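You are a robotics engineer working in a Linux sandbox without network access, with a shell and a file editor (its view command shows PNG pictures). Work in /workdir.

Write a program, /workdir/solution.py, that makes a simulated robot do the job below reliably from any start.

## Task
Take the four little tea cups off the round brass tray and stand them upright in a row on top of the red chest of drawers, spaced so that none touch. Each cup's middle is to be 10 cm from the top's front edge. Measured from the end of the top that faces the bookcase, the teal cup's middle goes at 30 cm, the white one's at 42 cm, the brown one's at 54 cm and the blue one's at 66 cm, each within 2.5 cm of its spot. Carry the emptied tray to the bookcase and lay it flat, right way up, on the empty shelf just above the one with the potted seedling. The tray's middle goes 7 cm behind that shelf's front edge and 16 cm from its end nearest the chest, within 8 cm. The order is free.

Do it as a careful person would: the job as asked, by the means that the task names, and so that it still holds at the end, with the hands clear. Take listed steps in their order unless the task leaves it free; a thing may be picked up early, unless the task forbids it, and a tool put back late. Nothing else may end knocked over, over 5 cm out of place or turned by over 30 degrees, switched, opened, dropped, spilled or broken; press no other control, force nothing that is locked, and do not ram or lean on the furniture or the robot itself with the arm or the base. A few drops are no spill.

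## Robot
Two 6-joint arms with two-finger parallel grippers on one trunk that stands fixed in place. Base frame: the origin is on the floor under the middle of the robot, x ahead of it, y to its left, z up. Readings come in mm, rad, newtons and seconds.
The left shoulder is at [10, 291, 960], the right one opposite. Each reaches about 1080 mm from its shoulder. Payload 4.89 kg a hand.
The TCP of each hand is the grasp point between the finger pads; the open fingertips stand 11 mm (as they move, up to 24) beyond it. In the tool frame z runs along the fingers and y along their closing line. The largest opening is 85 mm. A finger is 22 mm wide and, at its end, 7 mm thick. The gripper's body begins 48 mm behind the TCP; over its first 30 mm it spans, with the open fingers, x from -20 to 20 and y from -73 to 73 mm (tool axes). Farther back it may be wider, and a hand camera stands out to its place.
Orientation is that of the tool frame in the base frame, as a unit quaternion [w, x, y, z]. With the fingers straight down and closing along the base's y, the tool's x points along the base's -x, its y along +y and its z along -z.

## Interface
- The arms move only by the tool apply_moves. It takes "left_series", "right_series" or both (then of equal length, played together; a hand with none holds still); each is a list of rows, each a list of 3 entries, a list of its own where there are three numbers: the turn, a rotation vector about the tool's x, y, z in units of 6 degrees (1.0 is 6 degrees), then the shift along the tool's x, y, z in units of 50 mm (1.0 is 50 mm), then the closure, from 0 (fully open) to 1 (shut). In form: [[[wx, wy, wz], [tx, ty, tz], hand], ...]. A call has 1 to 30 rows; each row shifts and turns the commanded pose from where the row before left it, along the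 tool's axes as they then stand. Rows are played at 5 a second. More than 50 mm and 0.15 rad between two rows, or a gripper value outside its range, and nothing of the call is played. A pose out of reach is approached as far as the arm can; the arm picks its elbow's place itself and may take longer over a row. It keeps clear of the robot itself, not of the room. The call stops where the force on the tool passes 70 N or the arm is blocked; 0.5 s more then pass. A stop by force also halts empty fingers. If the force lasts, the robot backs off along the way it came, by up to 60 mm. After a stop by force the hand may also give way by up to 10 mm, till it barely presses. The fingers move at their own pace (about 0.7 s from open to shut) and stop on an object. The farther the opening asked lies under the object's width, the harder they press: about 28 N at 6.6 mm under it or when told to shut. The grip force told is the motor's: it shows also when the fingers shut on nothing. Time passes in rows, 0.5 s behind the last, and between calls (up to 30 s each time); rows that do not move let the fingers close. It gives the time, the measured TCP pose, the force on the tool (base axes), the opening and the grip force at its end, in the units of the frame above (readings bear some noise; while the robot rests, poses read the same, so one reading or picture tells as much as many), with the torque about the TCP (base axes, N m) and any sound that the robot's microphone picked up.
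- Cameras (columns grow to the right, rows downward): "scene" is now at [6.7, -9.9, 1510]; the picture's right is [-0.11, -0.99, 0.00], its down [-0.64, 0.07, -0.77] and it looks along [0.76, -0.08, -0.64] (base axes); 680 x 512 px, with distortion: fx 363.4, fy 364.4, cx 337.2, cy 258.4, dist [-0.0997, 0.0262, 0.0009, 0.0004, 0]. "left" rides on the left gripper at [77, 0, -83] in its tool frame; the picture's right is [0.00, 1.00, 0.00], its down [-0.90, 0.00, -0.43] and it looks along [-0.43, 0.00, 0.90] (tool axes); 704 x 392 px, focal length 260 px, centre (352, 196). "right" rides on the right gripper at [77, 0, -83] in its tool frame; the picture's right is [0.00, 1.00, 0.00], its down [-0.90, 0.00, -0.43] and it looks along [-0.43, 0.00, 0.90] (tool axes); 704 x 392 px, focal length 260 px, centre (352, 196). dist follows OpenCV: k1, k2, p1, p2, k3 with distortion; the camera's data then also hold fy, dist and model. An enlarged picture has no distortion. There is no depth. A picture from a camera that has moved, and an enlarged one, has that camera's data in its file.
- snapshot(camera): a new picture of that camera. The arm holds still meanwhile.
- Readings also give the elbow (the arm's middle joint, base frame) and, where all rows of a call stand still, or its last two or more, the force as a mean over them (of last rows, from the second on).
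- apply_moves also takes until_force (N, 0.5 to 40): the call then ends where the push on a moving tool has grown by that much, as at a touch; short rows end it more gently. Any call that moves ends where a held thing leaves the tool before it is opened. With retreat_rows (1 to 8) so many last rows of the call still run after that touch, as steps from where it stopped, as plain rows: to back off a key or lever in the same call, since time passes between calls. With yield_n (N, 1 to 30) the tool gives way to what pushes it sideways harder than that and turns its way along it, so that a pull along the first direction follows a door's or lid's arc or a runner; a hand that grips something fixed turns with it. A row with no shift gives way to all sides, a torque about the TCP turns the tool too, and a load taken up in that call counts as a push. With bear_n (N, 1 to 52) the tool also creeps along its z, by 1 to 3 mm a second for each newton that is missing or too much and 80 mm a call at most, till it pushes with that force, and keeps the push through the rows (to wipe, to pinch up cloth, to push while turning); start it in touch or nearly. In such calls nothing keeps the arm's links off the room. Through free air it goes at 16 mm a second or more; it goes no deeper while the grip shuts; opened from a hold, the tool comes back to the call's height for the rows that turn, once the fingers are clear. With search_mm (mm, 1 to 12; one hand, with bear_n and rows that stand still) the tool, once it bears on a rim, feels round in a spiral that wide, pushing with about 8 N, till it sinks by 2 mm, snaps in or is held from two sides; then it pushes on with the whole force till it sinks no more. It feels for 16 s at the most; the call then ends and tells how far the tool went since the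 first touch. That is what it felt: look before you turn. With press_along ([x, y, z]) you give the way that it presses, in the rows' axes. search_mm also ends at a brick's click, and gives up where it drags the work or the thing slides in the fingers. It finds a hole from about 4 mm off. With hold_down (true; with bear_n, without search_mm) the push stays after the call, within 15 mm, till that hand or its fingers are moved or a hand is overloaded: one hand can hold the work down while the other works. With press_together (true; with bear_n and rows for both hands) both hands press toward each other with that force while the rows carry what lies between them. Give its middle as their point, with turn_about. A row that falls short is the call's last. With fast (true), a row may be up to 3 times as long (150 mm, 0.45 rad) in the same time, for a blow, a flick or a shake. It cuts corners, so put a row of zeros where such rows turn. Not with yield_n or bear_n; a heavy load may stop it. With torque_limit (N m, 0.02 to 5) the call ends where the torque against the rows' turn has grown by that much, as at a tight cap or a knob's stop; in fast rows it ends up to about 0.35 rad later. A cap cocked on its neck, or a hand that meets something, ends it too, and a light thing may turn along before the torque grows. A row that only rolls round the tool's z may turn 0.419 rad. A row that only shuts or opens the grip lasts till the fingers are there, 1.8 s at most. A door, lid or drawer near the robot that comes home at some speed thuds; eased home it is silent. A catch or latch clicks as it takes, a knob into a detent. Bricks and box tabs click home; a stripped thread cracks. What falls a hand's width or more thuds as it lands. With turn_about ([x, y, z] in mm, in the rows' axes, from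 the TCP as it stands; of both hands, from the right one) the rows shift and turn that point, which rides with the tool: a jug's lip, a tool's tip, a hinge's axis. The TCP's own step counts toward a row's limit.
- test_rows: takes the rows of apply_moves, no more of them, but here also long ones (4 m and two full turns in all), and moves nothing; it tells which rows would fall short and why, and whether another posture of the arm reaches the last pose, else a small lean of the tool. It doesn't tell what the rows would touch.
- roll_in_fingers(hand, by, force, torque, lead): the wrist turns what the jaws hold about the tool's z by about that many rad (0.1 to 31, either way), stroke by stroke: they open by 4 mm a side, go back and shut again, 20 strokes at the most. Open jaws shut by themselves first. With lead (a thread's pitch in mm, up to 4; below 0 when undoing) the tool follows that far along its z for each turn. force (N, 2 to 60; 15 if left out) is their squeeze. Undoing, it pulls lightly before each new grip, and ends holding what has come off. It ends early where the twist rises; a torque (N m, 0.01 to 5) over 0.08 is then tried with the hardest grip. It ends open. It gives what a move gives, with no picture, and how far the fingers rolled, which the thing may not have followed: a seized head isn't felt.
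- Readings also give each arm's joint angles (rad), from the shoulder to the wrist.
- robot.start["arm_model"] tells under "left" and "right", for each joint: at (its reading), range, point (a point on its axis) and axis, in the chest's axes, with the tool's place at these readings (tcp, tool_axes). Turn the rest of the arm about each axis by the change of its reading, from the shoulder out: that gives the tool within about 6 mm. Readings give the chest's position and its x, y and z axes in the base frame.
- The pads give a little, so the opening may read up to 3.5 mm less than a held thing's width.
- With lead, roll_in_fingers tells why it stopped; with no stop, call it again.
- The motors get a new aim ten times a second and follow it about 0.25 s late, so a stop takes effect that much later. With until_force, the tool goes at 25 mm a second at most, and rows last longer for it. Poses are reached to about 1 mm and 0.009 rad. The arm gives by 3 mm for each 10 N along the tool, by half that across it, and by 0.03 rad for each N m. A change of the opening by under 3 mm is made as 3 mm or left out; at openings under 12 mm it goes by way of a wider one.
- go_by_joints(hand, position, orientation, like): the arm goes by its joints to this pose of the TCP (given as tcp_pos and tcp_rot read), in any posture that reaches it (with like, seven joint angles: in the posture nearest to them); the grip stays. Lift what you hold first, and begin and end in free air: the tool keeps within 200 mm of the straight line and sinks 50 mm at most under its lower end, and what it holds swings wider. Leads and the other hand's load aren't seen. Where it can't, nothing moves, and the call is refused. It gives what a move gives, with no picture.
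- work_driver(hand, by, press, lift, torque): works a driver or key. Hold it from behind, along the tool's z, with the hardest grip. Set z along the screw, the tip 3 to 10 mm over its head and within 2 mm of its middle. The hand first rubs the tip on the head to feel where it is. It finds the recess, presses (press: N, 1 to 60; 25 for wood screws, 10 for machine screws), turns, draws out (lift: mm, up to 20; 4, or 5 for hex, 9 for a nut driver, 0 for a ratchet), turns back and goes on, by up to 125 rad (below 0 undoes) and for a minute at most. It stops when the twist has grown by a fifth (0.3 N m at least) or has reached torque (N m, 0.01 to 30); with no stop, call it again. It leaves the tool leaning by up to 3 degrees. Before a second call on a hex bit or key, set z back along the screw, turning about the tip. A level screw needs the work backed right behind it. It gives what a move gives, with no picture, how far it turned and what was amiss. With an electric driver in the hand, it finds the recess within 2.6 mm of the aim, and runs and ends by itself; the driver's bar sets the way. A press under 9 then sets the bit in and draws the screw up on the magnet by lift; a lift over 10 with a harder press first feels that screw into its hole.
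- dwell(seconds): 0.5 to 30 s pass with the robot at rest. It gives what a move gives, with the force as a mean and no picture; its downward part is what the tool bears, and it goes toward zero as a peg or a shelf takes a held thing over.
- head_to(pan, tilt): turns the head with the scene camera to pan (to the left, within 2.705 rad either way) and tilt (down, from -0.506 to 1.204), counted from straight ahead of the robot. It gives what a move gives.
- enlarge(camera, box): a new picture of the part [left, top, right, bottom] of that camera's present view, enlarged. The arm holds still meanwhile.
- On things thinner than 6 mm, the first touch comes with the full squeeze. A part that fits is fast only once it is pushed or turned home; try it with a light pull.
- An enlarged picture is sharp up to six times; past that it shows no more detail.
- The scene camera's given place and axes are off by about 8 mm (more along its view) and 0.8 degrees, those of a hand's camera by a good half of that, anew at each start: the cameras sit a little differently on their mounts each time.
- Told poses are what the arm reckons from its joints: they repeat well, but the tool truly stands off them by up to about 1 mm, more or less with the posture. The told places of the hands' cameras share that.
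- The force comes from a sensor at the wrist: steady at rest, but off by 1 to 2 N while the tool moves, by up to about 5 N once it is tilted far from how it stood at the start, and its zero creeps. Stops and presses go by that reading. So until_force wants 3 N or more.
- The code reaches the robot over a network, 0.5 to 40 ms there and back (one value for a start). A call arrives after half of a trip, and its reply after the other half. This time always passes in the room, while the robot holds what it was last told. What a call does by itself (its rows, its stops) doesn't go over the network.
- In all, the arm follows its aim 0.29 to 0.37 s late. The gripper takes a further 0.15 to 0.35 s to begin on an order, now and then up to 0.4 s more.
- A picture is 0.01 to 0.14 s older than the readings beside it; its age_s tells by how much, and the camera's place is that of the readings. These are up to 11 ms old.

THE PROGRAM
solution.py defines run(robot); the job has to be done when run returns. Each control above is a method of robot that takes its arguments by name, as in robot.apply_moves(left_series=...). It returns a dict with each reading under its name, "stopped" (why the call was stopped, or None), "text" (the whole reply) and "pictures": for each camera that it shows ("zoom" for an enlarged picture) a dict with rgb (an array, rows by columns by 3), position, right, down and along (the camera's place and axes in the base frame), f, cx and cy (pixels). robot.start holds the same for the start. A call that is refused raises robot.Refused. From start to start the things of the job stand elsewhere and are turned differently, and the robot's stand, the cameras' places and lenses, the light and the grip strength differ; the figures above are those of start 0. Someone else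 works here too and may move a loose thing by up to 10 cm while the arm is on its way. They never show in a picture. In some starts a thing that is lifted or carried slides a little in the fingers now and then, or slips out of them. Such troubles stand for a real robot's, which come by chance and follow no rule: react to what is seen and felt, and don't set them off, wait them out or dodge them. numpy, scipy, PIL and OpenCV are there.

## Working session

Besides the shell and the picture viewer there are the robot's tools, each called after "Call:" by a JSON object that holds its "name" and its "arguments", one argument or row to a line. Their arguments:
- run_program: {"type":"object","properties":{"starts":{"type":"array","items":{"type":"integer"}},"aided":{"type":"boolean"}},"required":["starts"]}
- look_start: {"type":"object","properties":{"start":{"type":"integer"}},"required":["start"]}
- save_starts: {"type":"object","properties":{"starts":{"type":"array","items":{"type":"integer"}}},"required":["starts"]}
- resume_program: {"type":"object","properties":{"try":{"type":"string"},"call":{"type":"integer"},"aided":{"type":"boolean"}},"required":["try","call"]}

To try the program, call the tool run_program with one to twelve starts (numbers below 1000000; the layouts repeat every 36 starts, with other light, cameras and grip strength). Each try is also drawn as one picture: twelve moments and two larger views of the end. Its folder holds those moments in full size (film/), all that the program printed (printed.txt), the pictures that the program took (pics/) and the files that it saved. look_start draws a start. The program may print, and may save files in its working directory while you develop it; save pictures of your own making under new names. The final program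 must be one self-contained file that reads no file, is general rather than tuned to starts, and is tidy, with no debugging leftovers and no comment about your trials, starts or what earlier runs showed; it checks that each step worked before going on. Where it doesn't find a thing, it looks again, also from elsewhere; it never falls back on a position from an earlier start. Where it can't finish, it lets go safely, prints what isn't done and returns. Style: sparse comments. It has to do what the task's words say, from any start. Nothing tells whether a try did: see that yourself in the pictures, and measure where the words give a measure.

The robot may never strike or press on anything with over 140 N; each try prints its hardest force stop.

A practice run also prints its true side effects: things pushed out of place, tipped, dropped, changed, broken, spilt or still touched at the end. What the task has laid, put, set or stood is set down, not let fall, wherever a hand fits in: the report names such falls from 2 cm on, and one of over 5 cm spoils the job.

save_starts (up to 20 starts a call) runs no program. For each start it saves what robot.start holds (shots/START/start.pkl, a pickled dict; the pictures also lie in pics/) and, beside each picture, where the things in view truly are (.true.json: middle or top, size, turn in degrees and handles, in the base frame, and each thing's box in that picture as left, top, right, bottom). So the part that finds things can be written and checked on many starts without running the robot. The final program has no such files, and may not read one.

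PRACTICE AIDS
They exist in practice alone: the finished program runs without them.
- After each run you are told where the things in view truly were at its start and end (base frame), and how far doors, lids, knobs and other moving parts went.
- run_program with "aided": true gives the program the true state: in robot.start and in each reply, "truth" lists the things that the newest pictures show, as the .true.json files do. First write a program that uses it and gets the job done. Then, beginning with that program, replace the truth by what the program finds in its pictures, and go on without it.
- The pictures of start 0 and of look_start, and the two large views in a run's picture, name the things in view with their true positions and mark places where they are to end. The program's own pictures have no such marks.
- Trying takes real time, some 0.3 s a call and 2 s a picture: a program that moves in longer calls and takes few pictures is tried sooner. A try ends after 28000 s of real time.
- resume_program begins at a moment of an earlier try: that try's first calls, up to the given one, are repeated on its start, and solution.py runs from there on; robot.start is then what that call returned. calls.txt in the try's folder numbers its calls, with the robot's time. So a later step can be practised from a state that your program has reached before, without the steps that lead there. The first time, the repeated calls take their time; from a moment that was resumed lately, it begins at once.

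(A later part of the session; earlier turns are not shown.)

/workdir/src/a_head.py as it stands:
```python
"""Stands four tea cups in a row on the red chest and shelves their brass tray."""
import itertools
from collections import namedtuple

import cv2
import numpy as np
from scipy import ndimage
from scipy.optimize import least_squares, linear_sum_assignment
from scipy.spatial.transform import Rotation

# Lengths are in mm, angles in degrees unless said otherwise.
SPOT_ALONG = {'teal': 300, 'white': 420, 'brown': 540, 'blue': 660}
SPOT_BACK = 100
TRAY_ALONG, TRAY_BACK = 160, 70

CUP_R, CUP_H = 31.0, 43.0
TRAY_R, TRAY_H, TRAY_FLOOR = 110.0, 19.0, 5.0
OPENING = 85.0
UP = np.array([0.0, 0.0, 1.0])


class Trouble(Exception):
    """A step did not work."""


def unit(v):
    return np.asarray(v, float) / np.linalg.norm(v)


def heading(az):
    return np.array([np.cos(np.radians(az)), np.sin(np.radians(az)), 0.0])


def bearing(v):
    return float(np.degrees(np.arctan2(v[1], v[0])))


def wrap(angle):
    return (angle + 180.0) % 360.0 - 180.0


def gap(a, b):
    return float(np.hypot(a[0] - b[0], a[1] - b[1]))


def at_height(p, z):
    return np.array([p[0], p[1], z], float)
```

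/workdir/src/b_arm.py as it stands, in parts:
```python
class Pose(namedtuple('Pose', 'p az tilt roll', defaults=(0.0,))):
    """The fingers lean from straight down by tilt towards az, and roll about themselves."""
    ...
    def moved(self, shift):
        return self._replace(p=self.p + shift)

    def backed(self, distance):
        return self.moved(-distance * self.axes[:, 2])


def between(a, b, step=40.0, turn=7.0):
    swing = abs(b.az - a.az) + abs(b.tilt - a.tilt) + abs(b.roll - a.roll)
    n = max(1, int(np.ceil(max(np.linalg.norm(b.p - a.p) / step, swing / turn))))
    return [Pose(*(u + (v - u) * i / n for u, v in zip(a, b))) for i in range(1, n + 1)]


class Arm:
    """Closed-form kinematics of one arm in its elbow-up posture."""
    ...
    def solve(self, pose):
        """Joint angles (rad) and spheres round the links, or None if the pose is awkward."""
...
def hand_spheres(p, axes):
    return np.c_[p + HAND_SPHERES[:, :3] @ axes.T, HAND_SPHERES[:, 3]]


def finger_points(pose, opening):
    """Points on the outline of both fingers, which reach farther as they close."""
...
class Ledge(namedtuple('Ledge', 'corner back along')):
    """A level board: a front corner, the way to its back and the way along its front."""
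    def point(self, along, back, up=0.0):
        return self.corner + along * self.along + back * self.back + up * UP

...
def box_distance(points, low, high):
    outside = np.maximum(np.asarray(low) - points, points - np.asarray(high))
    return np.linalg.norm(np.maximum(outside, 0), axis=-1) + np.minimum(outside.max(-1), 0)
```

```bash
cd /workdir; cat > src/c_move.py <<'E'

def closure(opening):
    return float(np.clip(1 - opening / OPENING, 0, 1))


class Body:
    """Moves the hands along paths that keep clear of the furniture found so far."""

    def __init__(self, robot):
        self.robot, self.state = robot, robot.start
        self.arms = {hand: Arm(robot.start, hand) for hand in ('left', 'right')}
        self.aim, self.grip = {}, {}
        self.chest = self.shelf = None
        for hand in self.arms:
            self.aim[hand] = self.measured_pose(hand)
            self.grip[hand] = closure(self.width(hand))

    def tool(self, hand):
        w, x, y, z = self.state[hand + '_tcp_rot']
        return np.array(self.state[hand + '_tcp_pos'], float), Rotation.from_quat([x, y, z, w]).as_matrix()

    def measured_pose(self, hand):
        p, axes = self.tool(hand)
        tilt = float(np.degrees(np.arccos(np.clip(-axes[2, 2], -1, 1))))
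        if tilt < 3:
            return Pose(p, bearing(-axes[:, 0]), 0.0)
        az = bearing(axes[:, 2])
        x = Pose(p, az, tilt).axes.T @ axes[:, 0]
        return Pose(p, az, tilt, bearing(x))

    def width(self, hand):
        return self.state[hand + '_gripper_width']

    def force(self, hand):
        return np.array(self.state[hand + '_wrist_force'], float)

    def room(self, spheres):
        """How far the spheres stay from the chest, the wall behind it and the bookcase."""
        far, distances = 3000, [np.full(len(spheres), 500.0)]
        if self.chest:
            local = self.chest.local(spheres)
            distances += [box_distance(local, (0, 0, -far), (far, far, 0)),
                          box_distance(local, (0, -30, -far), (far, far, -85)), 330 - local[:, 1]]
        if self.shelf:
            distances.append(box_distance(self.shelf.local(spheres), (-25, -5, -far), (far, far, far)))
        return float(np.min(np.min(distances, axis=0) - spheres[:, 3]))

    def clearance(self, hand, poses):
        least, last = np.inf, None
        for pose in poses:
            solved = self.arms[hand].solve(pose)
            if solved is None or (last is not None and np.abs(solved[0] - last).max() > 1.0):
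                return -np.inf
            least, last = min(least, self.room(solved[1])), solved[0]
        return least

    def play(self, hand, poses, **options):
        """Follows the poses; gives the reason if the robot stopped short."""
        for first in range(0, len(poses), 30):
            p, axes = self.tool(hand)
            rows, part = [], poses[first:first + 30]
            for pose in part:
                turn = Rotation.from_matrix(axes.T @ pose.axes).as_rotvec()
                shift = axes.T @ (pose.p - p)
                turn *= min(1.0, 0.148 / max(np.linalg.norm(turn), 1e-9))
                shift *= min(1.0, 49.5 / max(np.linalg.norm(shift), 1e-9))
                rows.append([(turn / np.radians(6)).tolist(), (shift / 50).tolist(), self.grip[hand]])
                p, axes = p + axes @ shift, axes @ Rotation.from_rotvec(turn).as_matrix()
            self.state = self.robot.apply_moves(**{hand + '_series': rows}, **options)
            p = self.tool(hand)[0]
            if self.state['stopped'] or np.linalg.norm(p - part[-1].p) > 12:
                self.aim[hand] = min([self.aim[hand]] + part, key=lambda pose: np.linalg.norm(pose.p - p)
                                     + 100 * np.linalg.norm(pose.axes - self.tool(hand)[1]))._replace(p=p)
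                return self.state['stopped'] or 'the arm fell short'
            self.aim[hand] = part[-1]
        return None

    def line(self, hand, goal, step=40.0, turn=7.0, **options):
        start = self.aim[hand]
        goal = goal._replace(az=start.az + wrap(goal.az - start.az))
        return self.play(hand, between(start, goal, step, turn), **options)

    def jaws(self, hand, opening):
        self.grip[hand] = closure(opening)
        self.state = self.robot.apply_moves(**{hand + '_series': [[[0, 0, 0], [0, 0, 0], self.grip[hand]]]})

    def route(self, hand, goal, start=None, step=40.0):
        """A free path to the goal, direct or by way of a point nearer the arm."""
        start = start or self.aim[hand]
        margin = min(20.0, self.clearance(hand, [start]) - 3, self.clearance(hand, [goal]) - 3)
        base = self.arms[hand].base * self.arms[hand].flip
        turn = wrap(goal.az - start.az)
        for inward, swing in itertools.product((0, 0.15, 0.3), (turn, turn - np.copysign(360, turn))):
            end = goal._replace(az=start.az + swing)
            vias = []
            if inward:
                vias = [pose.moved(inward * at_height(base - pose.p, 0) + 30 * UP) for pose in (start, end)]
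            corners = [start] + vias + [end]
            path = [pose for a, b in zip(corners, corners[1:]) for pose in between(a, b, step)]
            if self.clearance(hand, path) > max(margin, -20):
                return path
        return None

    def travel(self, hand, goal):
        path = self.route(hand, goal)
        stop = self.play(hand, path) if path else 'no free way'
        if stop:
            raise Trouble(f'the {hand} hand did not get to {np.round(goal.p)}: {stop}')

    def park(self, hand):
        side = 1 if hand == 'left' else -1
        self.travel(hand, Pose(np.array([380.0, 520.0 * side, 1280.0]), 0.0, 0.0))

E
cat > src/proto.py <<'E'

def cup_clearance(points, cups, radius=0.0):
    least = 99.0
    for rim in cups:
        side = np.hypot(*(points[:, :2] - rim[:2]).T) - CUP_R
        top = points[:, 2] - rim[2]
        d = np.hypot(np.maximum(side, 0), np.maximum(top, 0)) + np.minimum(np.maximum(side, top), 0)
        least = min(least, float(np.min(d - radius)))
    return least


def grips(body, hand, rim, others, tilts=(0, 12, 22, -15, -25, -35), opening=76):
    out = []
    for tilt, az in itertools.product(tilts, range(-180, 180, 10)):
        pose = Pose(rim, az, tilt).backed(-5)
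        spheres = hand_spheres(pose.p, pose.axes)
        near = min(cup_clearance(finger_points(pose, opening), others), cup_clearance(spheres, others, spheres[:, 3]))
        if near < 3:
            continue
        room = body.clearance(hand, [pose, pose.moved(85 * UP)])
        if room > 12:
            out.append((min(near, 12) + 0.1 * min(room, 50) - 0.08 * abs(tilt), pose, near, room))
    return sorted(out, key=lambda g: -g[0])


def plan(body, rim, goal, others, hands=('left', 'right')):
    for hand in hands:
        drops = grips(body, hand, goal, others, opening=85)
        for score, pick, near, room in grips(body, hand, rim, others)[:12]:
            for _, drop, _, _ in sorted([d for d in drops if d[1].tilt == pick.tilt], key=lambda d: abs(wrap(d[1].az - pick.az)) * 0.02 - d[0])[:4]:
                if body.route(hand, drop.moved(60 * UP), pick.moved(55 * UP)):
                    return hand, pick, drop, near, room


def furniture(things):
    top = np.array(next(t for t in things if t['name'] == 'apothecary chest top')['top'])
    chest = Ledge(top + [-178, -490, 0], np.array([1., 0, 0]), np.array([0, 1., 0]))
    return chest, Ledge(chest.corner + [71, -70, 190], np.array([1., 0, 0]), np.array([0, -1., 0]))


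def tray_path(body, grip, end, centre, goal):
    """Poses that take the tray round the bookcase's side."""
    reach = gap(grip.p, centre)
    lane = -TRAY_R - 25
    here = body.shelf.local(centre)
    there = body.shelf.local(goal)
    z = grip.p[2] - centre[2]
    def pose(along, back, up, az):
        return grip._replace(p=body.shelf.point(along, back, up + z) - reach * heading(az), az=az)
    az = -40
    corners = [pose(here[0], here[1], here[2] + 25, grip.az), pose(here[0], here[1], 30, grip.az), pose(here[0], lane, 30, az), pose(there[0] - 30, lane, 30, az), pose(there[0], there[1], 30, end)]
    return [q for a, b in zip(corners, corners[1:]) for q in between(a, b, 20, 3)]


def run(robot):
    b = Body(robot)
    def truth():
        return robot.enlarge(camera='scene', box=[0, 0, 680, 512])['truth']
    def show(tag, hand, stop=None):
        s = b.state
        print(tag, s['time_s'], s[hand + '_tcp_pos'], 'F', s[hand + '_wrist_force'], 'T', s[hand + '_ft_torque'], 'w', s[hand + '_gripper_width'], s[hand + '_finger_force'], stop or '',
              [l for l in s['text'].split('\n') if not l.startswith(('left', 'right', 'chest', 'head', 'time', 'stopped'))] or '')
    def cups(th):
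        return [t for t in th if t['name'] == 'tea cup']
    def brief(th):
        print('   T', [(t['name'][-3:], [int(v) for v in t['centre']], t['tilt']) for t in th if t['name'] in ('tea cup', 'offering tray')])
    things = robot.start['truth']
    b.chest, b.shelf = furniture(things)
    b.park('right')
    brief(things)
    H = b.chest.corner[2]
    for name in ['blue', 'brown', 'white', 'teal']:
        goal = b.chest.point(SPOT_ALONG[name], SPOT_BACK, CUP_H)
        for attempt in range(4):
            th = robot.snapshot(camera='scene')['truth'] + robot.snapshot(camera='left')['truth']
            rims = list({tuple(t['centre']): at_height(t['centre'], t['foot_top_z'][1]) for t in cups(th) if t['tilt'] < 10}.values())
            if any(gap(r, goal) < 15 for r in rims):
                break
            todo = [r for r in rims if all(gap(r, b.chest.point(a, SPOT_BACK)) > 15 for a in SPOT_ALONG.values())]
            if not todo:
                break
            rim = max(todo, key=lambda r: r[1] - r[0] * .5)
            others = [r for r in rims if r is not rim]
            found = plan(b, rim, goal, others, ('left',))
            print(name, found)
            hand, pick, drop, _, _ = found
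            b.grip[hand] = closure(76)
            b.travel(hand, pick.moved(85 * UP))
            th = robot.snapshot(camera=hand)['truth']; brief(th)
            if min(gap(t['centre'], rim) for t in cups(th)) > 2:
                print('MOVED'); continue
            stop = b.line(hand, pick, 10, until_force=5); show('down', hand, stop)
            th = robot.snapshot(camera=hand)['truth']
            if min(gap(t['centre'], rim) for t in cups(th)) > 2 or stop:
                print('MOVED LATE'); brief(th); b.line(hand, pick.moved(85 * UP)); continue
            b.jaws(hand, 50); show('shut', hand)
            stop = b.line(hand, pick.moved(55 * UP), 15); show('lift', hand, stop)
            if not stop:
                stop = b.play(hand, b.route(hand, drop.moved(60 * UP), step=25)); show('carry', hand, stop)
            brief(robot.snapshot(camera=hand)['truth'])
            if not stop:
                stop = b.line(hand, drop.moved(15 * UP), 15)
            if stop:
                print('LOST', stop); b.state = robot.dwell(seconds=2); show('dwell', hand); brief(robot.snapshot(camera=hand)['truth'])
                b.jaws(hand, 85); b.line(hand, b.aim[hand].moved(60 * UP)); continue
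            stop = b.line(hand, drop.moved(-8 * UP), 3, until_force=4); show('set', hand)
            b.jaws(hand, 80)
            b.line(hand, drop.moved(85 * UP))
    b.park('left')
    hand = 'right'
    for attempt in range(5):
        th = truth(); brief(th)
        tray = at_height(next(t for t in th if t['name'] == 'offering tray')['centre'], H)
        back = b.chest.local(tray)[1]
        if back > 64:
            hook = Pose(tray + [-70, 0, 8 + 18], 0, 15, 0)
            b.grip[hand] = closure(40)
            b.travel(hand, hook.moved(70 * UP))
            t2 = [t for t in robot.snapshot(camera=hand)['truth'] if t['name'] == 'offering tray'][0]
            if gap(t2['centre'], tray) > 3:
                print('TRAY MOVED'); continue
            stop = b.line(hand, hook.moved(-6 * UP), 5, until_force=4); show('hook', hand, stop)
            b.line(hand, b.aim[hand].moved(3 * UP))
            stop = b.line(hand, b.aim[hand].moved([-(back - 55) - 14, 0, 0]), 6); show('drag', hand, stop)
            b.line(hand, b.aim[hand].moved([8, 0, 60]))
            continue
        grip = Pose(tray + [-98, 0, 10], 0, 70, 90)
        b.grip[hand] = closure(40)
        b.travel(hand, grip.backed(90).moved(80 * UP))
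        b.line(hand, grip.backed(60))
        t2 = [t for t in robot.snapshot(camera=hand)['truth'] if t['name'] == 'offering tray'][0]
        if gap(t2['centre'], tray) > 3:
            print('TRAY MOVED'); b.line(hand, grip.backed(90).moved(80 * UP)); continue
        stop = b.line(hand, grip, 10, until_force=5); show('in', hand, stop)
        b.jaws(hand, 0); show('pinch', hand)
        stop = b.line(hand, grip.moved(25 * UP), 6); show('lift', hand, stop)
        goal = b.shelf.point(TRAY_ALONG, 60)
        path = tray_path(b, grip, -15, tray, goal)
        print('clear', [round(b.clearance(hand, [q])) if np.isfinite(b.clearance(hand, [q])) else None for q in path])
        for i in range(0, len(path), 8):
            if stop: break
            stop = b.play(hand, path[i:i + 8]); show('carry', hand, stop)
            brief(robot.snapshot(camera=hand)['truth'])
        if stop:
            print('LOST', stop); b.state = robot.dwell(seconds=2); show('dwell', hand); brief(truth())
            b.jaws(hand, 40); b.line(hand, b.aim[hand].backed(60)); continue
        stop = b.line(hand, path[-1].moved(-30 * UP), 4); show('set', hand, stop)
        b.jaws(hand, 40)
        b.line(hand, b.aim[hand].backed(70)); show('out', hand)
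        break
    brief(truth())
E
cat src/a_head.py src/b_arm.py src/c_move.py src/proto.py > solution.py
cat > t_plan.py <<'E'
exec(open('solution.py').read())
import pickle,json,time
class R: pass
for s in range(36):
    r=R(); r.start=pickle.load(open(f'shots/{s}/start.pkl','rb'))
    th=json.load(open(f'shots/{s}/pics/000_right.true.json'))['things']
    b=Body(r); b.chest,b.shelf=furniture(th)
    rims=[at_height(t['centre'],998) for t in th if t['name']=='tea cup']
    out=[]
    for rim in rims:
        f=plan(b,rim,b.chest.point(420,100,43),[r for r in rims if r is not rim],('left',))
        out.append(None if not f else (f[1].az,f[1].tilt,round(f[3]),round(f[4])))
    tray=b.chest.point(110,55)
    grip = Pose(tray + [-98, 0, 10], 0, 70, 90)
    path=tray_path(b,grip,-15,tray,b.shelf.point(160,60))
    c=[b.clearance('right',[q]) for q in path]
    print(s,out,'tray',round(min(c),0),b.clearance('right',[grip.backed(90).moved(80*UP),grip.backed(60),grip]).__round__(0))
E
time python3 t_plan.py
```

```text
0 [(-120, 0, 18, 89), (-120, 0, 14, 87), (-140, 0, 12, 89), (-40, 12, 18, 88)] tray -inf 90.0
1 [(-110, 0, 13, 89), (-30, 12, 13, 64), (-120, 0, 15, 89), (-30, 22, 13, 71)] tray -inf 90.0
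2 [(-40, 12, 15, 88), (-40, 22, 12, 66), (-140, 0, 15, 89), (-60, 12, 12, 88)] tray 52.0 90.0
3 [(-140, 0, 17, 89), (-140, 0, 15, 56), (-60, 12, 13, 88), (-60, 12, 17, 63)] tray -inf 90.0
4 [(-120, 0, 18, 89), (-120, 0, 14, 87), (-140, 0, 12, 89), (-40, 12, 18, 88)] tray -inf 90.0
5 [(-110, 12, 14, 88), (-110, 0, 15, 89), (-110, 12, 23, 52), (-120, 0, 16, 89)] tray -inf 90.0
6 [(-180, -35, 9, 18), (170, -35, 10, 39), (-100, 12, 15, 88), (170, -15, 13, 87)] tray 52.0 90.0
7 [(-40, 12, 14, 66), (-40, 22, 13, 38), (-140, 0, 14, 89), (130, -15, 17, 87)] tray -inf 90.0
8 [(-120, 0, 18, 89), (-120, 0, 14, 87), (-140, 0, 12, 89), (-140, 0, 12, 83)] tray -inf 90.0
9 [(-130, 0, 17, 89), (-130, 0, 15, 55), (-50, 12, 13, 88), (-40, 12, 14, 55)] tray -inf 90.0
10 [(-20, 22, 12, 43), (160, -25, 12, 42), (-120, 0, 16, 89), (-40, 12, 13, 88)] tray -inf 90.0
11 [(-120, 0, 18, 89), (-40, 12, 12, 88), (-40, 12, 14, 88), (-40, 22, 17, 71)] tray 52.0 90.0
12 [(130, -25, 9, 31), (-60, 22, 11, 71), (-50, 12, 14, 57), (-60, 12, 13, 88)] tray -inf 90.0
13 [(-90, 22, 14, 71), (160, -35, 8, 55), (-10, 22, 12, 72), (120, -35, 7, 78)] tray 52.0 90.0
14 [(-10, 22, 15, 71), (-10, 22, 9, 84), None, (120, -35, 7, 54)] tray 52.0 90.0
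15 [(-120, 0, 18, 89), (-120, 0, 14, 87), (-140, 0, 12, 89), (-40, 12, 18, 88)] tray -inf 90.0
16 [(-30, 12, 14, 88), (-130, 0, 16, 89), (130, -25, 9, 83), (-30, 22, 15, 72)] tray 52.0 90.0
17 [(-120, 0, 18, 89), (-120, 0, 14, 87), (-140, 0, 12, 89), (-40, 12, 18, 88)] tray -inf 90.0
18 [(-120, 0, 18, 89), (-120, 0, 14, 87), (-140, 0, 12, 89), (-40, 12, 18, 88)] tray -inf 90.0
19 [(-40, 12, 16, 80), (-50, 22, 13, 53), (-140, 0, 17, 89), (-60, 12, 14, 88)] tray -inf 90.0
20 [(-40, 12, 16, 88), (-140, 0, 13, 89), (130, -35, 12, 78), (-50, 12, 16, 88)] tray 52.0 90.0
21 [(-120, 0, 13, 89), (-120, 0, 14, 89), (160, -15, 21, 53), (-110, 12, 15, 63)] tray -inf 90.0
22 [(-130, 0, 13, 89), (-130, 0, 13, 77), (-140, 0, 13, 89), (-140, 0, 13, 77)] tray -inf 90.0
23 [(-180, 0, 17, 89), (-110, 0, 15, 89), (-20, 12, 15, 77), (-110, 12, 15, 70)] tray -inf 90.0
24 [(-120, 0, 18, 89), (-120, 0, 14, 87), (-140, 0, 12, 89), (-40, 12, 18, 88)] tray -inf 90.0
25 [(-40, 12, 17, 88), (-150, 0, 12, 89), (130, -15, 17, 53), (-150, 0, 12, 56)] tray -inf 90.0
26 [(-120, 0, 18, 89), (-120, 0, 14, 87), (-140, 0, 12, 89), (-40, 12, 18, 88)] tray -inf 90.0
27 [(-50, 12, 9, 87), (-130, 0, 12, 89), (-140, 0, 15, 53), (-140, 0, 15, 89)] tray -inf 90.0
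28 [(-20, 12, 16, 48), (-30, 12, 13, 51), (-120, 0, 16, 89), (-130, 0, 15, 89)] tray -inf 90.0
29 [(-140, 0, 13, 89), (-60, 12, 13, 88), (-50, 12, 15, 88), (-60, 22, 14, 71)] tray 52.0 90.0
30 [(-60, 0, 18, 66), (-60, 12, 14, 43), (-160, 0, 14, 89), (-160, 0, 18, 84)] tray -inf 90.0
31 [(-130, 0, 12, 89), (-130, 0, 15, 89), (-40, 12, 16, 67), (-130, 0, 16, 51)] tray -inf 90.0
32 [(-30, 22, 12, 74), (130, -35, 8, 39), (-50, 12, 17, 88), (-50, 22, 16, 71)] tray 52.0 90.0
33 [(-50, 22, 12, 82), (130, -35, 8, 34), (-60, 12, 17, 88), (-60, 22, 15, 71)] tray 52.0 90.0
34 [(-90, 22, 12, 71), (160, -35, 7, 58), (170, -15, 14, 87), (160, -35, 9, 77)] tray 52.0 90.0
35 [(-50, 12, 16, 88), (120, -35, 9, 48), (-70, 12, 12, 88), (-70, 22, 13, 71)] tray 52.0 90.0
real	0m29.775s
user	0m29.771s
sys	0m0.128s
```

```bash
cd /workdir; python3 - <<'E'
s=open('src/proto.py').read()
a=s.index('def tray_path'); b=s.index('def run(')
s=s[:a]+'''def tray_path(body, grip, end, centre, goal):
    """Poses that take the tray round the bookcase's side."""
    reach = gap(grip.p, centre)
    lane = -TRAY_R - 25
    here = body.shelf.local(centre)
    there = body.shelf.local(goal)
    z = grip.p[2] - centre[2]
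    corners = [(here[0], here[1], here[2] + 25), (here[0], here[1], 30), (min(here[0] + 60, -90), lane, 30), (60, lane, 30), (there[0], lane + 50, 30), (there[0], there[1], 30)]
    corners = [Pose(body.shelf.point(*c), 0, 0) for c in corners]
    line = [q.p + z * UP for a, b in zip(corners, corners[1:]) for q in between(a, b, 20)]
    best = {0: (0.0, body.arms['right'].solve(grip)[0], [])}
    for p in line:
        new = {}
        for k in {k + d for k in best for d in (-1, 0, 1)}:
            az = grip.az + 3 * k
            pose = grip._replace(p=p - reach * heading(az), az=az)
            solved = body.arms['right'].solve(pose)
            if solved is None or body.room(solved[1]) < 15:
                continue
            q = solved[0]
            new[k] = min(((c + np.sum((q - last) ** 2), q, path + [pose]) for j, (c, last, path) in best.items() if abs(j - k) <= 1), key=lambda t: t[0])
        best = new
    ends = [v for k, v in best.items() if abs(v[2][-1].az) <= 12]
    return min(ends, key=lambda t: t[0])[2] if ends else None


'''+s[b:]
open('src/proto.py','w').write(s)
t=open('t_plan.py').read()
t=t.replace("for rim in rims:","for rim in []:").replace("for s in range(36)","for s in [0,1,3,5,6,7,8,11,13]")
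t=t.replace("    c=[b.cl","    if not path: print(s,None); continue\n    Q=np.array([b.arms['right'].solve(q)[0] for q in path]); print([q.az for q in path][::3], np.abs(np.diff(Q,axis=0)).max(0).round(2),Q.max(0).round(2))\n    c=[b.cl")
open('t_plan2.py','w').write(t)
E
cat src/a_head.py src/b_arm.py src/c_move.py src/proto.py > solution.py; time python3 t_plan2.py
```

```text
[0, 0, 0, 0, 0, 0, -6, -15, -24, -30, -30, -30, -21, -12] [0.06 0.05 0.05 0.06 0.09 0.04] [0.43 0.45 2.38 3.85 2.27 1.89]
0 [] tray 54.0 90.0
[0, 0, 0, 0, 0, 0, -6, -15, -24, -33, -36, -30, -21, -12] [0.07 0.07 0.04 0.07 0.1  0.04] [0.36 0.35 2.52 3.97 2.18 1.83]
1 [] tray 54.0 90.0
[0, 0, 0, 0, 0, 0, -6, -15, -24, -33, -33, -30, -21, -12] [0.07 0.06 0.04 0.06 0.1  0.05] [0.5  0.4  2.45 3.89 2.34 1.93]
3 [] tray 54.0 90.0
[0, 0, 0, 0, 0, 0, 0, -3, -12, -21, -24, -24, -21, -12] [0.07 0.05 0.05 0.05 0.1  0.05] [0.79 0.5  2.42 3.73 2.34 1.93]
5 [] tray 54.0 90.0
[0, 0, 0, 0, 0, 0, -6, -15, -24, -27, -27, -27, -21, -12] [0.06 0.05 0.05 0.05 0.08 0.03] [0.39 0.5  2.3  3.81 2.21 1.84]
6 [] tray 54.0 90.0
[0, 0, 0, 0, 0, 0, -3, -12, -21, -24, -24, -24, -21, -12] [0.06 0.05 0.05 0.05 0.09 0.04] [0.49 0.55 2.26 3.74 2.26 1.88]
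7 [] tray 54.0 90.0
[0, 0, 0, 0, 0, 0, -3, -12, -21, -30, -30, -30, -21, -12] [0.07 0.05 0.04 0.06 0.1  0.05] [0.67 0.45 2.4  3.82 2.42 1.99]
8 [] tray 54.0 90.0
[0, 0, 0, 0, -6, -6, -12, -21, -30, -36, -36, -30, -21, -12] [0.08 0.08 0.04 0.08 0.09 0.04] [0.29 0.31 2.53 4.03 2.11 1.79]
11 [] tray 54.0 90.0
[0, 0, 0, 0, 0, 0, -6, -15, -24, -27, -27, -21, -12, -12] [0.07 0.08 0.05 0.07 0.08 0.03] [0.17 0.37 2.51 3.97 1.85 1.68]
13 [] tray 54.0 90.0
real	0m3.024s
user	0m3.107s
sys	0m0.088s
```

Call:
{"name": "run_program", "arguments": {
  "starts": [1,2,3,4,5,6,7,8],
  "aided": true
}}

```text
start 1: the program ran to its end; ended at 132 s after 94 calls; force stops 0; side effects: none; picture: runs/008_start1/film.png
truly, at the start (base frame, mm): tea cup middle [612.0, -159.0, 976.0], turned 106.0 degrees; apothecary chest top top [767.0, 200.0, 950.0], turned -90.0 degrees; tea cup middle [641.0, -228.0, 976.0], turned 106.0 degrees; tea cup middle [687.0, -116.0, 976.0], turned 106.0 degrees; tea cup middle [720.0, -195.0, 976.0], turned 106.0 degrees; offering tray middle [683.0, -185.0, 959.0], turned 106.0 degrees; bookcase fourth shelf top [792.0, -740.0, 1140.0], turned -90.0 degrees
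truly, at the end (base frame, mm): tea cup middle [688.0, 250.0, 971.0], turned 106.0 degrees; apothecary chest top top [767.0, 200.0, 950.0], turned -90.0 degrees; tea cup middle [690.0, 129.0, 971.0], turned 107.0 degrees; tea cup middle [689.0, 369.0, 971.0], turned 106.0 degrees; tea cup middle [690.0, 10.0, 971.0], turned 107.0 degrees; offering tray middle [719.0, -522.0, 1149.0], turned 93.0 degrees; bookcase fourth shelf top [792.0, -740.0, 1140.0], turned -90.0 degrees; book middle [765.0, -464.0, 910.0], turned 0.0 degrees; book middle [769.0, -422.0, 920.0], turned 0.0 degrees; book middle [785.0, -507.0, 915.0], turned 0.0 degrees; book middle [766.0, -545.0, 904.0], turned 0.0 degrees; book middle [776.0, -383.0, 901.0], turned 0.0 degrees; book middle [780.0, -584.0, 896.0], turned 0.0 degrees; book middle [763.0, -667.0, 923.0], turned 0.0 degrees; book middle [768.0, -628.0, 896.0], turned 0.0 degrees; book middle [778.0, -703.0, 922.0], turned 0.0 degrees
truly, parts that move: apothecary chest odds drawer slides from 0 (shut) to 230 (open) mm: 0 at the start, 0 to 0 on the way, 0 at the end; apothecary chest gifts drawer slides from 0 (shut) to 230 (open) mm: 0 at the start, 0 to 0 on the way, 0 at the end; apothecary chest keys drawer slides from 0 (shut) to 230 (open) mm: 0 at the start, 0 to 0 on the way, 0 at the end; apothecary chest tickets drawer slides from 0 (shut) to 230 (open) mm: 0 at the start, 0 to 0 on the way, 0 at the end; apothecary chest resins drawer slides from 0 (shut) to 230 (open) mm: 0 at the start, 0 to 0 on the way, 0 at the end; apothecary chest polish drawer slides from 0 (shut) to 230 (open) mm: 0 at the start, 0 to 0 on the way, 0 at the end; apothecary chest letters drawer slides from 0 (shut) to 230 (open) mm: 0 at the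 start, 0 to 0 on the way, 0 at the end; apothecary chest holders drawer slides from 0 (shut) to 230 (open) mm: 0 at the start, 0 to 0 on the way, 0 at the end

hook 95.8 [613.2, -185.8, 980.2] F [-0.2, 0.3, 0.9] T [-0.04, 0.02, 0.0] w 40.4 0.0 stopped in row 16 (right hand): the force on the tool changed by as much as was asked; the commanded pose now lies on the row's line, as far along as the tool got 
drag 99.1 [561.0, -185.9, 983.2] F [2.7, 1.2, 3.5] T [-0.12, 0.04, -0.02] w 40.4 0.1  
   T [('cup', [688, 250, 971], 0), ('cup', [690, 129, 971], 0), ('cup', [689, 369, 971], 0), ('cup', [690, 10, 971], 0), ('ray', [646, -183, 959], 0)]
in 109.3 [548.6, -182.9, 959.2] F [1.4, 4.5, -1.2] T [-0.25, -0.12, -0.56] w 40.4 0.1  
pinch 110.9 [548.5, -182.8, 959.5] F [2.7, 4.6, 0.0] T [-0.57, 0.09, -0.4] w 9.6 19.2  
lift 112.6 [547.2, -183.9, 984.6] F [1.8, 4.4, -6.7] T [-0.2, 0.31, -0.57] w 9.2 19.8  
clear [104, 110, 118, 129, 141, 154, 169, 184, 194, 194, 201, 209, 219, 230, 241, 254, 267, 263, 260, 256, 252, 249, 246, 243, 240, 236, 221, 202, 184, 173, 164, 156, 146, 137, 127, 116, 102, 86, 70, 54]
carry 115.0 [547.4, -182.4, 1141.7] F [1.4, 3.9, -6.9] T [-0.2, 0.25, -0.51] w 9.2 19.7  
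   T [('cup', [688, 250, 971], 0), ('cup', [690, 129, 971], 0), ('cup', [689, 369, 971], 0), ('cup', [690, 10, 971], 0), ('ray', [645, -185, 1141], 1)]
carry 118.2 [445.2, -234.0, 1180.0] F [1.5, 4.6, -6.6] T [-0.21, 0.3, -0.57] w 9.2 20.0  
   T [('cup', [688, 250, 971], 0), ('cup', [690, 129, 971], 0), ('cup', [689, 369, 971], 0), ('cup', [690, 10, 971], 0), ('ray', [543, -237, 1178], 2)]
carry 120.6 [433.3, -345.9, 1180.2] F [0.6, 3.8, -7.7] T [-0.11, 0.12, -0.48] w 9.2 20.0  
   T [('cup', [688, 250, 971], 0), ('cup', [690, 129, 971], 0), ('cup', [689, 369, 971], 0), ('cup', [690, 10, 971], 0), ('ray', [524, -383, 1179], 2)]
carry 122.9 [495.5, -463.0, 1180.6] F [-0.6, 3.0, -8.1] T [-0.08, 0.01, -0.25] w 9.2 20.1  
   T [('cup', [688, 250, 971], 0), ('cup', [690, 129, 971], 0), ('cup', [689, 369, 971], 0), ('cup', [690, 10, 971], 0), ('ray', [573, -522, 1179], 1)]
carry 125.3 [624.3, -499.1, 1179.4] F [0.6, 4.6, -6.5] T [-0.16, 0.22, -0.55] w 9.2 19.4  
   T [('cup', [688, 250, 971], 0), ('cup', [690, 129, 971], 0), ('cup', [689, 369, 971], 0), ('cup', [690, 10, 971], 0), ('ray', [719, -522, 1178], 1)]
set 127.6 [623.4, -499.8, 1151.1] F [0.6, 4.0, -2.2] T [-0.47, 0.14, -0.55] w 9.2 19.3  
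out 131.5 [560.0, -485.4, 1173.6] F [1.9, 3.6, -2.6] T [-0.24, -0.26, -0.48] w 40.0 0.0  
   T [('cup', [688, 250, 971], 0), ('cup', [690, 129, 971], 0), ('cup', [689, 369, 971], 0), ('cup', [690, 10, 971], 0), ('ray', [719, -522, 1149], 0)]

start 2: the program ran to its end; ended at 142 s after 109 calls; force stops 0; side effects: none; picture: runs/008_start2/film.png
truly, at the start (base frame, mm): tea cup middle [660.0, -218.0, 976.0], turned 168.0 degrees; apothecary chest top top [817.0, 200.0, 950.0], turned -90.0 degrees; tea cup middle [734.0, -225.0, 976.0], turned 168.0 degrees; tea cup middle [657.0, -132.0, 976.0], turned 168.0 degrees; tea cup middle [742.0, -140.0, 976.0], turned 168.0 degrees; offering tray middle [716.0, -168.0, 959.0], turned 168.0 degrees; bookcase fourth shelf top [842.0, -740.0, 1140.0], turned -90.0 degrees
truly, at the end (base frame, mm): tea cup middle [742.0, 130.0, 971.0], turned 163.0 degrees; apothecary chest top top [817.0, 200.0, 950.0], turned -90.0 degrees; tea cup middle [738.0, 10.0, 971.0], turned 168.0 degrees; tea cup middle [739.0, 371.0, 971.0], turned 162.0 degrees; tea cup middle [740.0, 250.0, 971.0], turned 168.0 degrees; offering tray middle [770.0, -518.0, 1149.0], turned 157.0 degrees; bookcase fourth shelf top [842.0, -740.0, 1140.0], turned -90.0 degrees; book middle [814.0, -465.0, 910.0], turned 0.0 degrees; book middle [818.0, -423.0, 920.0], turned 0.0 degrees; book middle [835.0, -507.0, 915.0], turned 0.0 degrees; book middle [816.0, -545.0, 904.0], turned 0.0 degrees; book middle [825.0, -384.0, 901.0], turned 0.0 degrees; book middle [829.0, -584.0, 896.0], turned 0.0 degrees; book middle [813.0, -667.0, 923.0], turned 0.0 degrees; book middle [818.0, -628.0, 896.0], turned 0.0 degrees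; book middle [828.0, -703.0, 922.0], turned 0.0 degrees
truly, parts that move: apothecary chest odds drawer slides from 0 (shut) to 230 (open) mm: 0 at the start, 0 to 0 on the way, 0 at the end; apothecary chest gifts drawer slides from 0 (shut) to 230 (open) mm: 0 at the start, 0 to 0 on the way, 0 at the end; apothecary chest keys drawer slides from 0 (shut) to 230 (open) mm: 0 at the start, 0 to 0 on the way, 0 at the end; apothecary chest tickets drawer slides from 0 (shut) to 230 (open) mm: 0 at the start, 0 to 0 on the way, 0 at the end; apothecary chest resins drawer slides from 0 (shut) to 230 (open) mm: 0 at the start, 0 to 0 on the way, 0 at the end; apothecary chest polish drawer slides from 0 (shut) to 230 (open) mm: 0 at the start, 0 to 0 on the way, 0 at the end; apothecary chest letters drawer slides from 0 (shut) to 230 (open) mm: 0 at the start, 0 to 0 on the way, 0 at the end; apothecary chest holders drawer slides from 0 (shut) to 230 (open) mm: 0 at the start, 0 to 0 on the way, 0 at the end
rag 111.6 [611.2, -167.5, 983.7] F [2.6, 0.8, 1.6] T [-0.08, -0.01, -0.02] w 40.5 0.0  
   T [('cup', [742, 130, 971], 0), ('cup', [738, 10, 971], 0), ('cup', [739, 371, 971], 0), ('cup', [740, 250, 971], 0), ('ray', [698, -168, 959], 0)]
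in 121.8 [600.7, -168.6, 959.8] F [0.3, 5.3, -0.9] T [-0.31, -0.08, -0.7] w 40.5 0.0  
pinch 123.2 [600.7, -168.6, 959.7] F [0.4, 5.2, -0.2] T [-0.28, 0.25, -0.67] w 9.2 30.2  
lift 124.8 [599.3, -168.1, 984.3] F [0.7, 5.2, -5.6] T [-0.29, 0.43, -0.7] w 9.2 30.4  
clear [102, 108, 116, 127, 139, 153, 167, 183, 199, 203, 209, 217, 226, 236, 247, 259, 272, 268, 264, 260, 256, 252, 248, 244, 240, 236, 233, 214, 202, 191, 182, 173, 165, 146, 137, 127, 116, 102, 86, 70, 54]
carry 127.4 [599.3, -168.0, 1141.4] F [0.5, 5.2, -5.9] T [-0.29, 0.41, -0.69] w 9.2 30.4  
   T [('cup', [742, 130, 971], 0), ('cup', [738, 10, 971], 0), ('cup', [739, 371, 971], 0), ('cup', [740, 250, 971], 0), ('ray', [696, -167, 1144], 2)]
carry 129.6 [495.0, -218.8, 1179.7] F [0.2, 5.1, -5.4] T [-0.28, 0.45, -0.67] w 9.2 30.1  
   T [('cup', [742, 130, 971], 0), ('cup', [738, 10, 971], 0), ('cup', [739, 371, 971], 0), ('cup', [740, 250, 971], 0), ('ray', [592, -218, 1181], 2)]
carry 131.9 [482.8, -327.6, 1180.0] F [0.6, 5.3, -8.2] T [-0.28, 0.13, -0.7] w 9.2 30.5  
   T [('cup', [742, 130, 971], 0), ('cup', [738, 10, 971], 0), ('cup', [739, 371, 971], 0), ('cup', [740, 250, 971], 0), ('ray', [574, -362, 1181], 1)]
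carry 134.1 [535.5, -449.6, 1180.8] F [0.9, 4.9, -9.0] T [-0.32, 0.04, -0.6] w 9.2 30.7  
   T [('cup', [742, 130, 971], 0), ('cup', [738, 10, 971], 0), ('cup', [739, 371, 971], 0), ('cup', [740, 250, 971], 0), ('ray', [617, -502, 1182], 2)]
carry 136.4 [656.6, -494.5, 1180.4] F [0.7, 5.5, -7.5] T [-0.28, 0.17, -0.74] w 9.2 29.8  
   T [('cup', [742, 130, 971], 0), ('cup', [738, 10, 971], 0), ('cup', [739, 371, 971], 0), ('cup', [740, 250, 971], 0), ('ray', [751, -518, 1183], 2)]
carry 137.2 [674.3, -499.7, 1179.8] F [0.8, 4.8, -7.0] T [-0.25, 0.25, -0.66] w 9.2 30.0  
   T [('cup', [742, 130, 971], 0), ('cup', [738, 10, 971], 0), ('cup', [739, 371, 971], 0), ('cup', [740, 250, 971], 0), ('ray', [770, -519, 1181], 1)]
set 139.5 [674.6, -499.1, 1149.9] F [0.7, 4.8, -6.8] T [-0.24, 0.29, -0.63] w 9.2 30.3  
out 142.0 [609.4, -486.5, 1173.1] F [0.5, 4.8, -2.5] T [-0.32, -0.24, -0.65] w 39.4 0.0  
   T [('cup', [742, 130, 971], 0), ('cup', [738, 10, 971], 0), ('cup', [739, 371, 971], 0), ('cup', [740, 250, 971], 0), ('ray', [770, -518, 1149], 0)]

start 3: the program ran to its end; ended at 135 s after 94 calls; force stops 0; side effects: none; picture: runs/008_start3/film.png
truly, at the start (base frame, mm): tea cup middle [628.0, -95.0, 976.0], turned 71.0 degrees; apothecary chest top top [767.0, 250.0, 950.0], turned -90.0 degrees; tea cup middle [612.0, -168.0, 976.0], turned 71.0 degrees; tea cup middle [714.0, -103.0, 976.0], turned 71.0 degrees; tea cup middle [696.0, -186.0, 976.0], turned 71.0 degrees; offering tray middle [671.0, -157.0, 959.0], turned 71.0 degrees; bookcase fourth shelf top [792.0, -690.0, 1140.0], turned -90.0 degrees
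truly, at the end (base frame, mm): tea cup middle [689.0, 420.0, 971.0], turned 70.0 degrees; apothecary chest top top [767.0, 250.0, 950.0], turned -90.0 degrees; tea cup middle [688.0, 182.0, 971.0], turned 78.0 degrees; tea cup middle [689.0, 300.0, 971.0], turned 71.0 degrees; tea cup middle [689.0, 59.0, 971.0], turned 71.0 degrees; offering tray middle [722.0, -467.0, 1149.0], turned 60.0 degrees; bookcase fourth shelf top [792.0, -690.0, 1140.0], turned -90.0 degrees; book middle [765.0, -414.0, 910.0], turned 0.0 degrees; book middle [769.0, -372.0, 920.0], turned 0.0 degrees; book middle [785.0, -457.0, 915.0], turned 0.0 degrees; book middle [766.0, -495.0, 904.0], turned 0.0 degrees; book middle [776.0, -333.0, 901.0], turned 0.0 degrees; book middle [779.0, -534.0, 896.0], turned 0.0 degrees; book middle [763.0, -617.0, 923.0], turned 0.0 degrees; book middle [768.0, -578.0, 896.0], turned 0.0 degrees; book middle [778.0, -653.0, 922.0], turned 0.0 degrees
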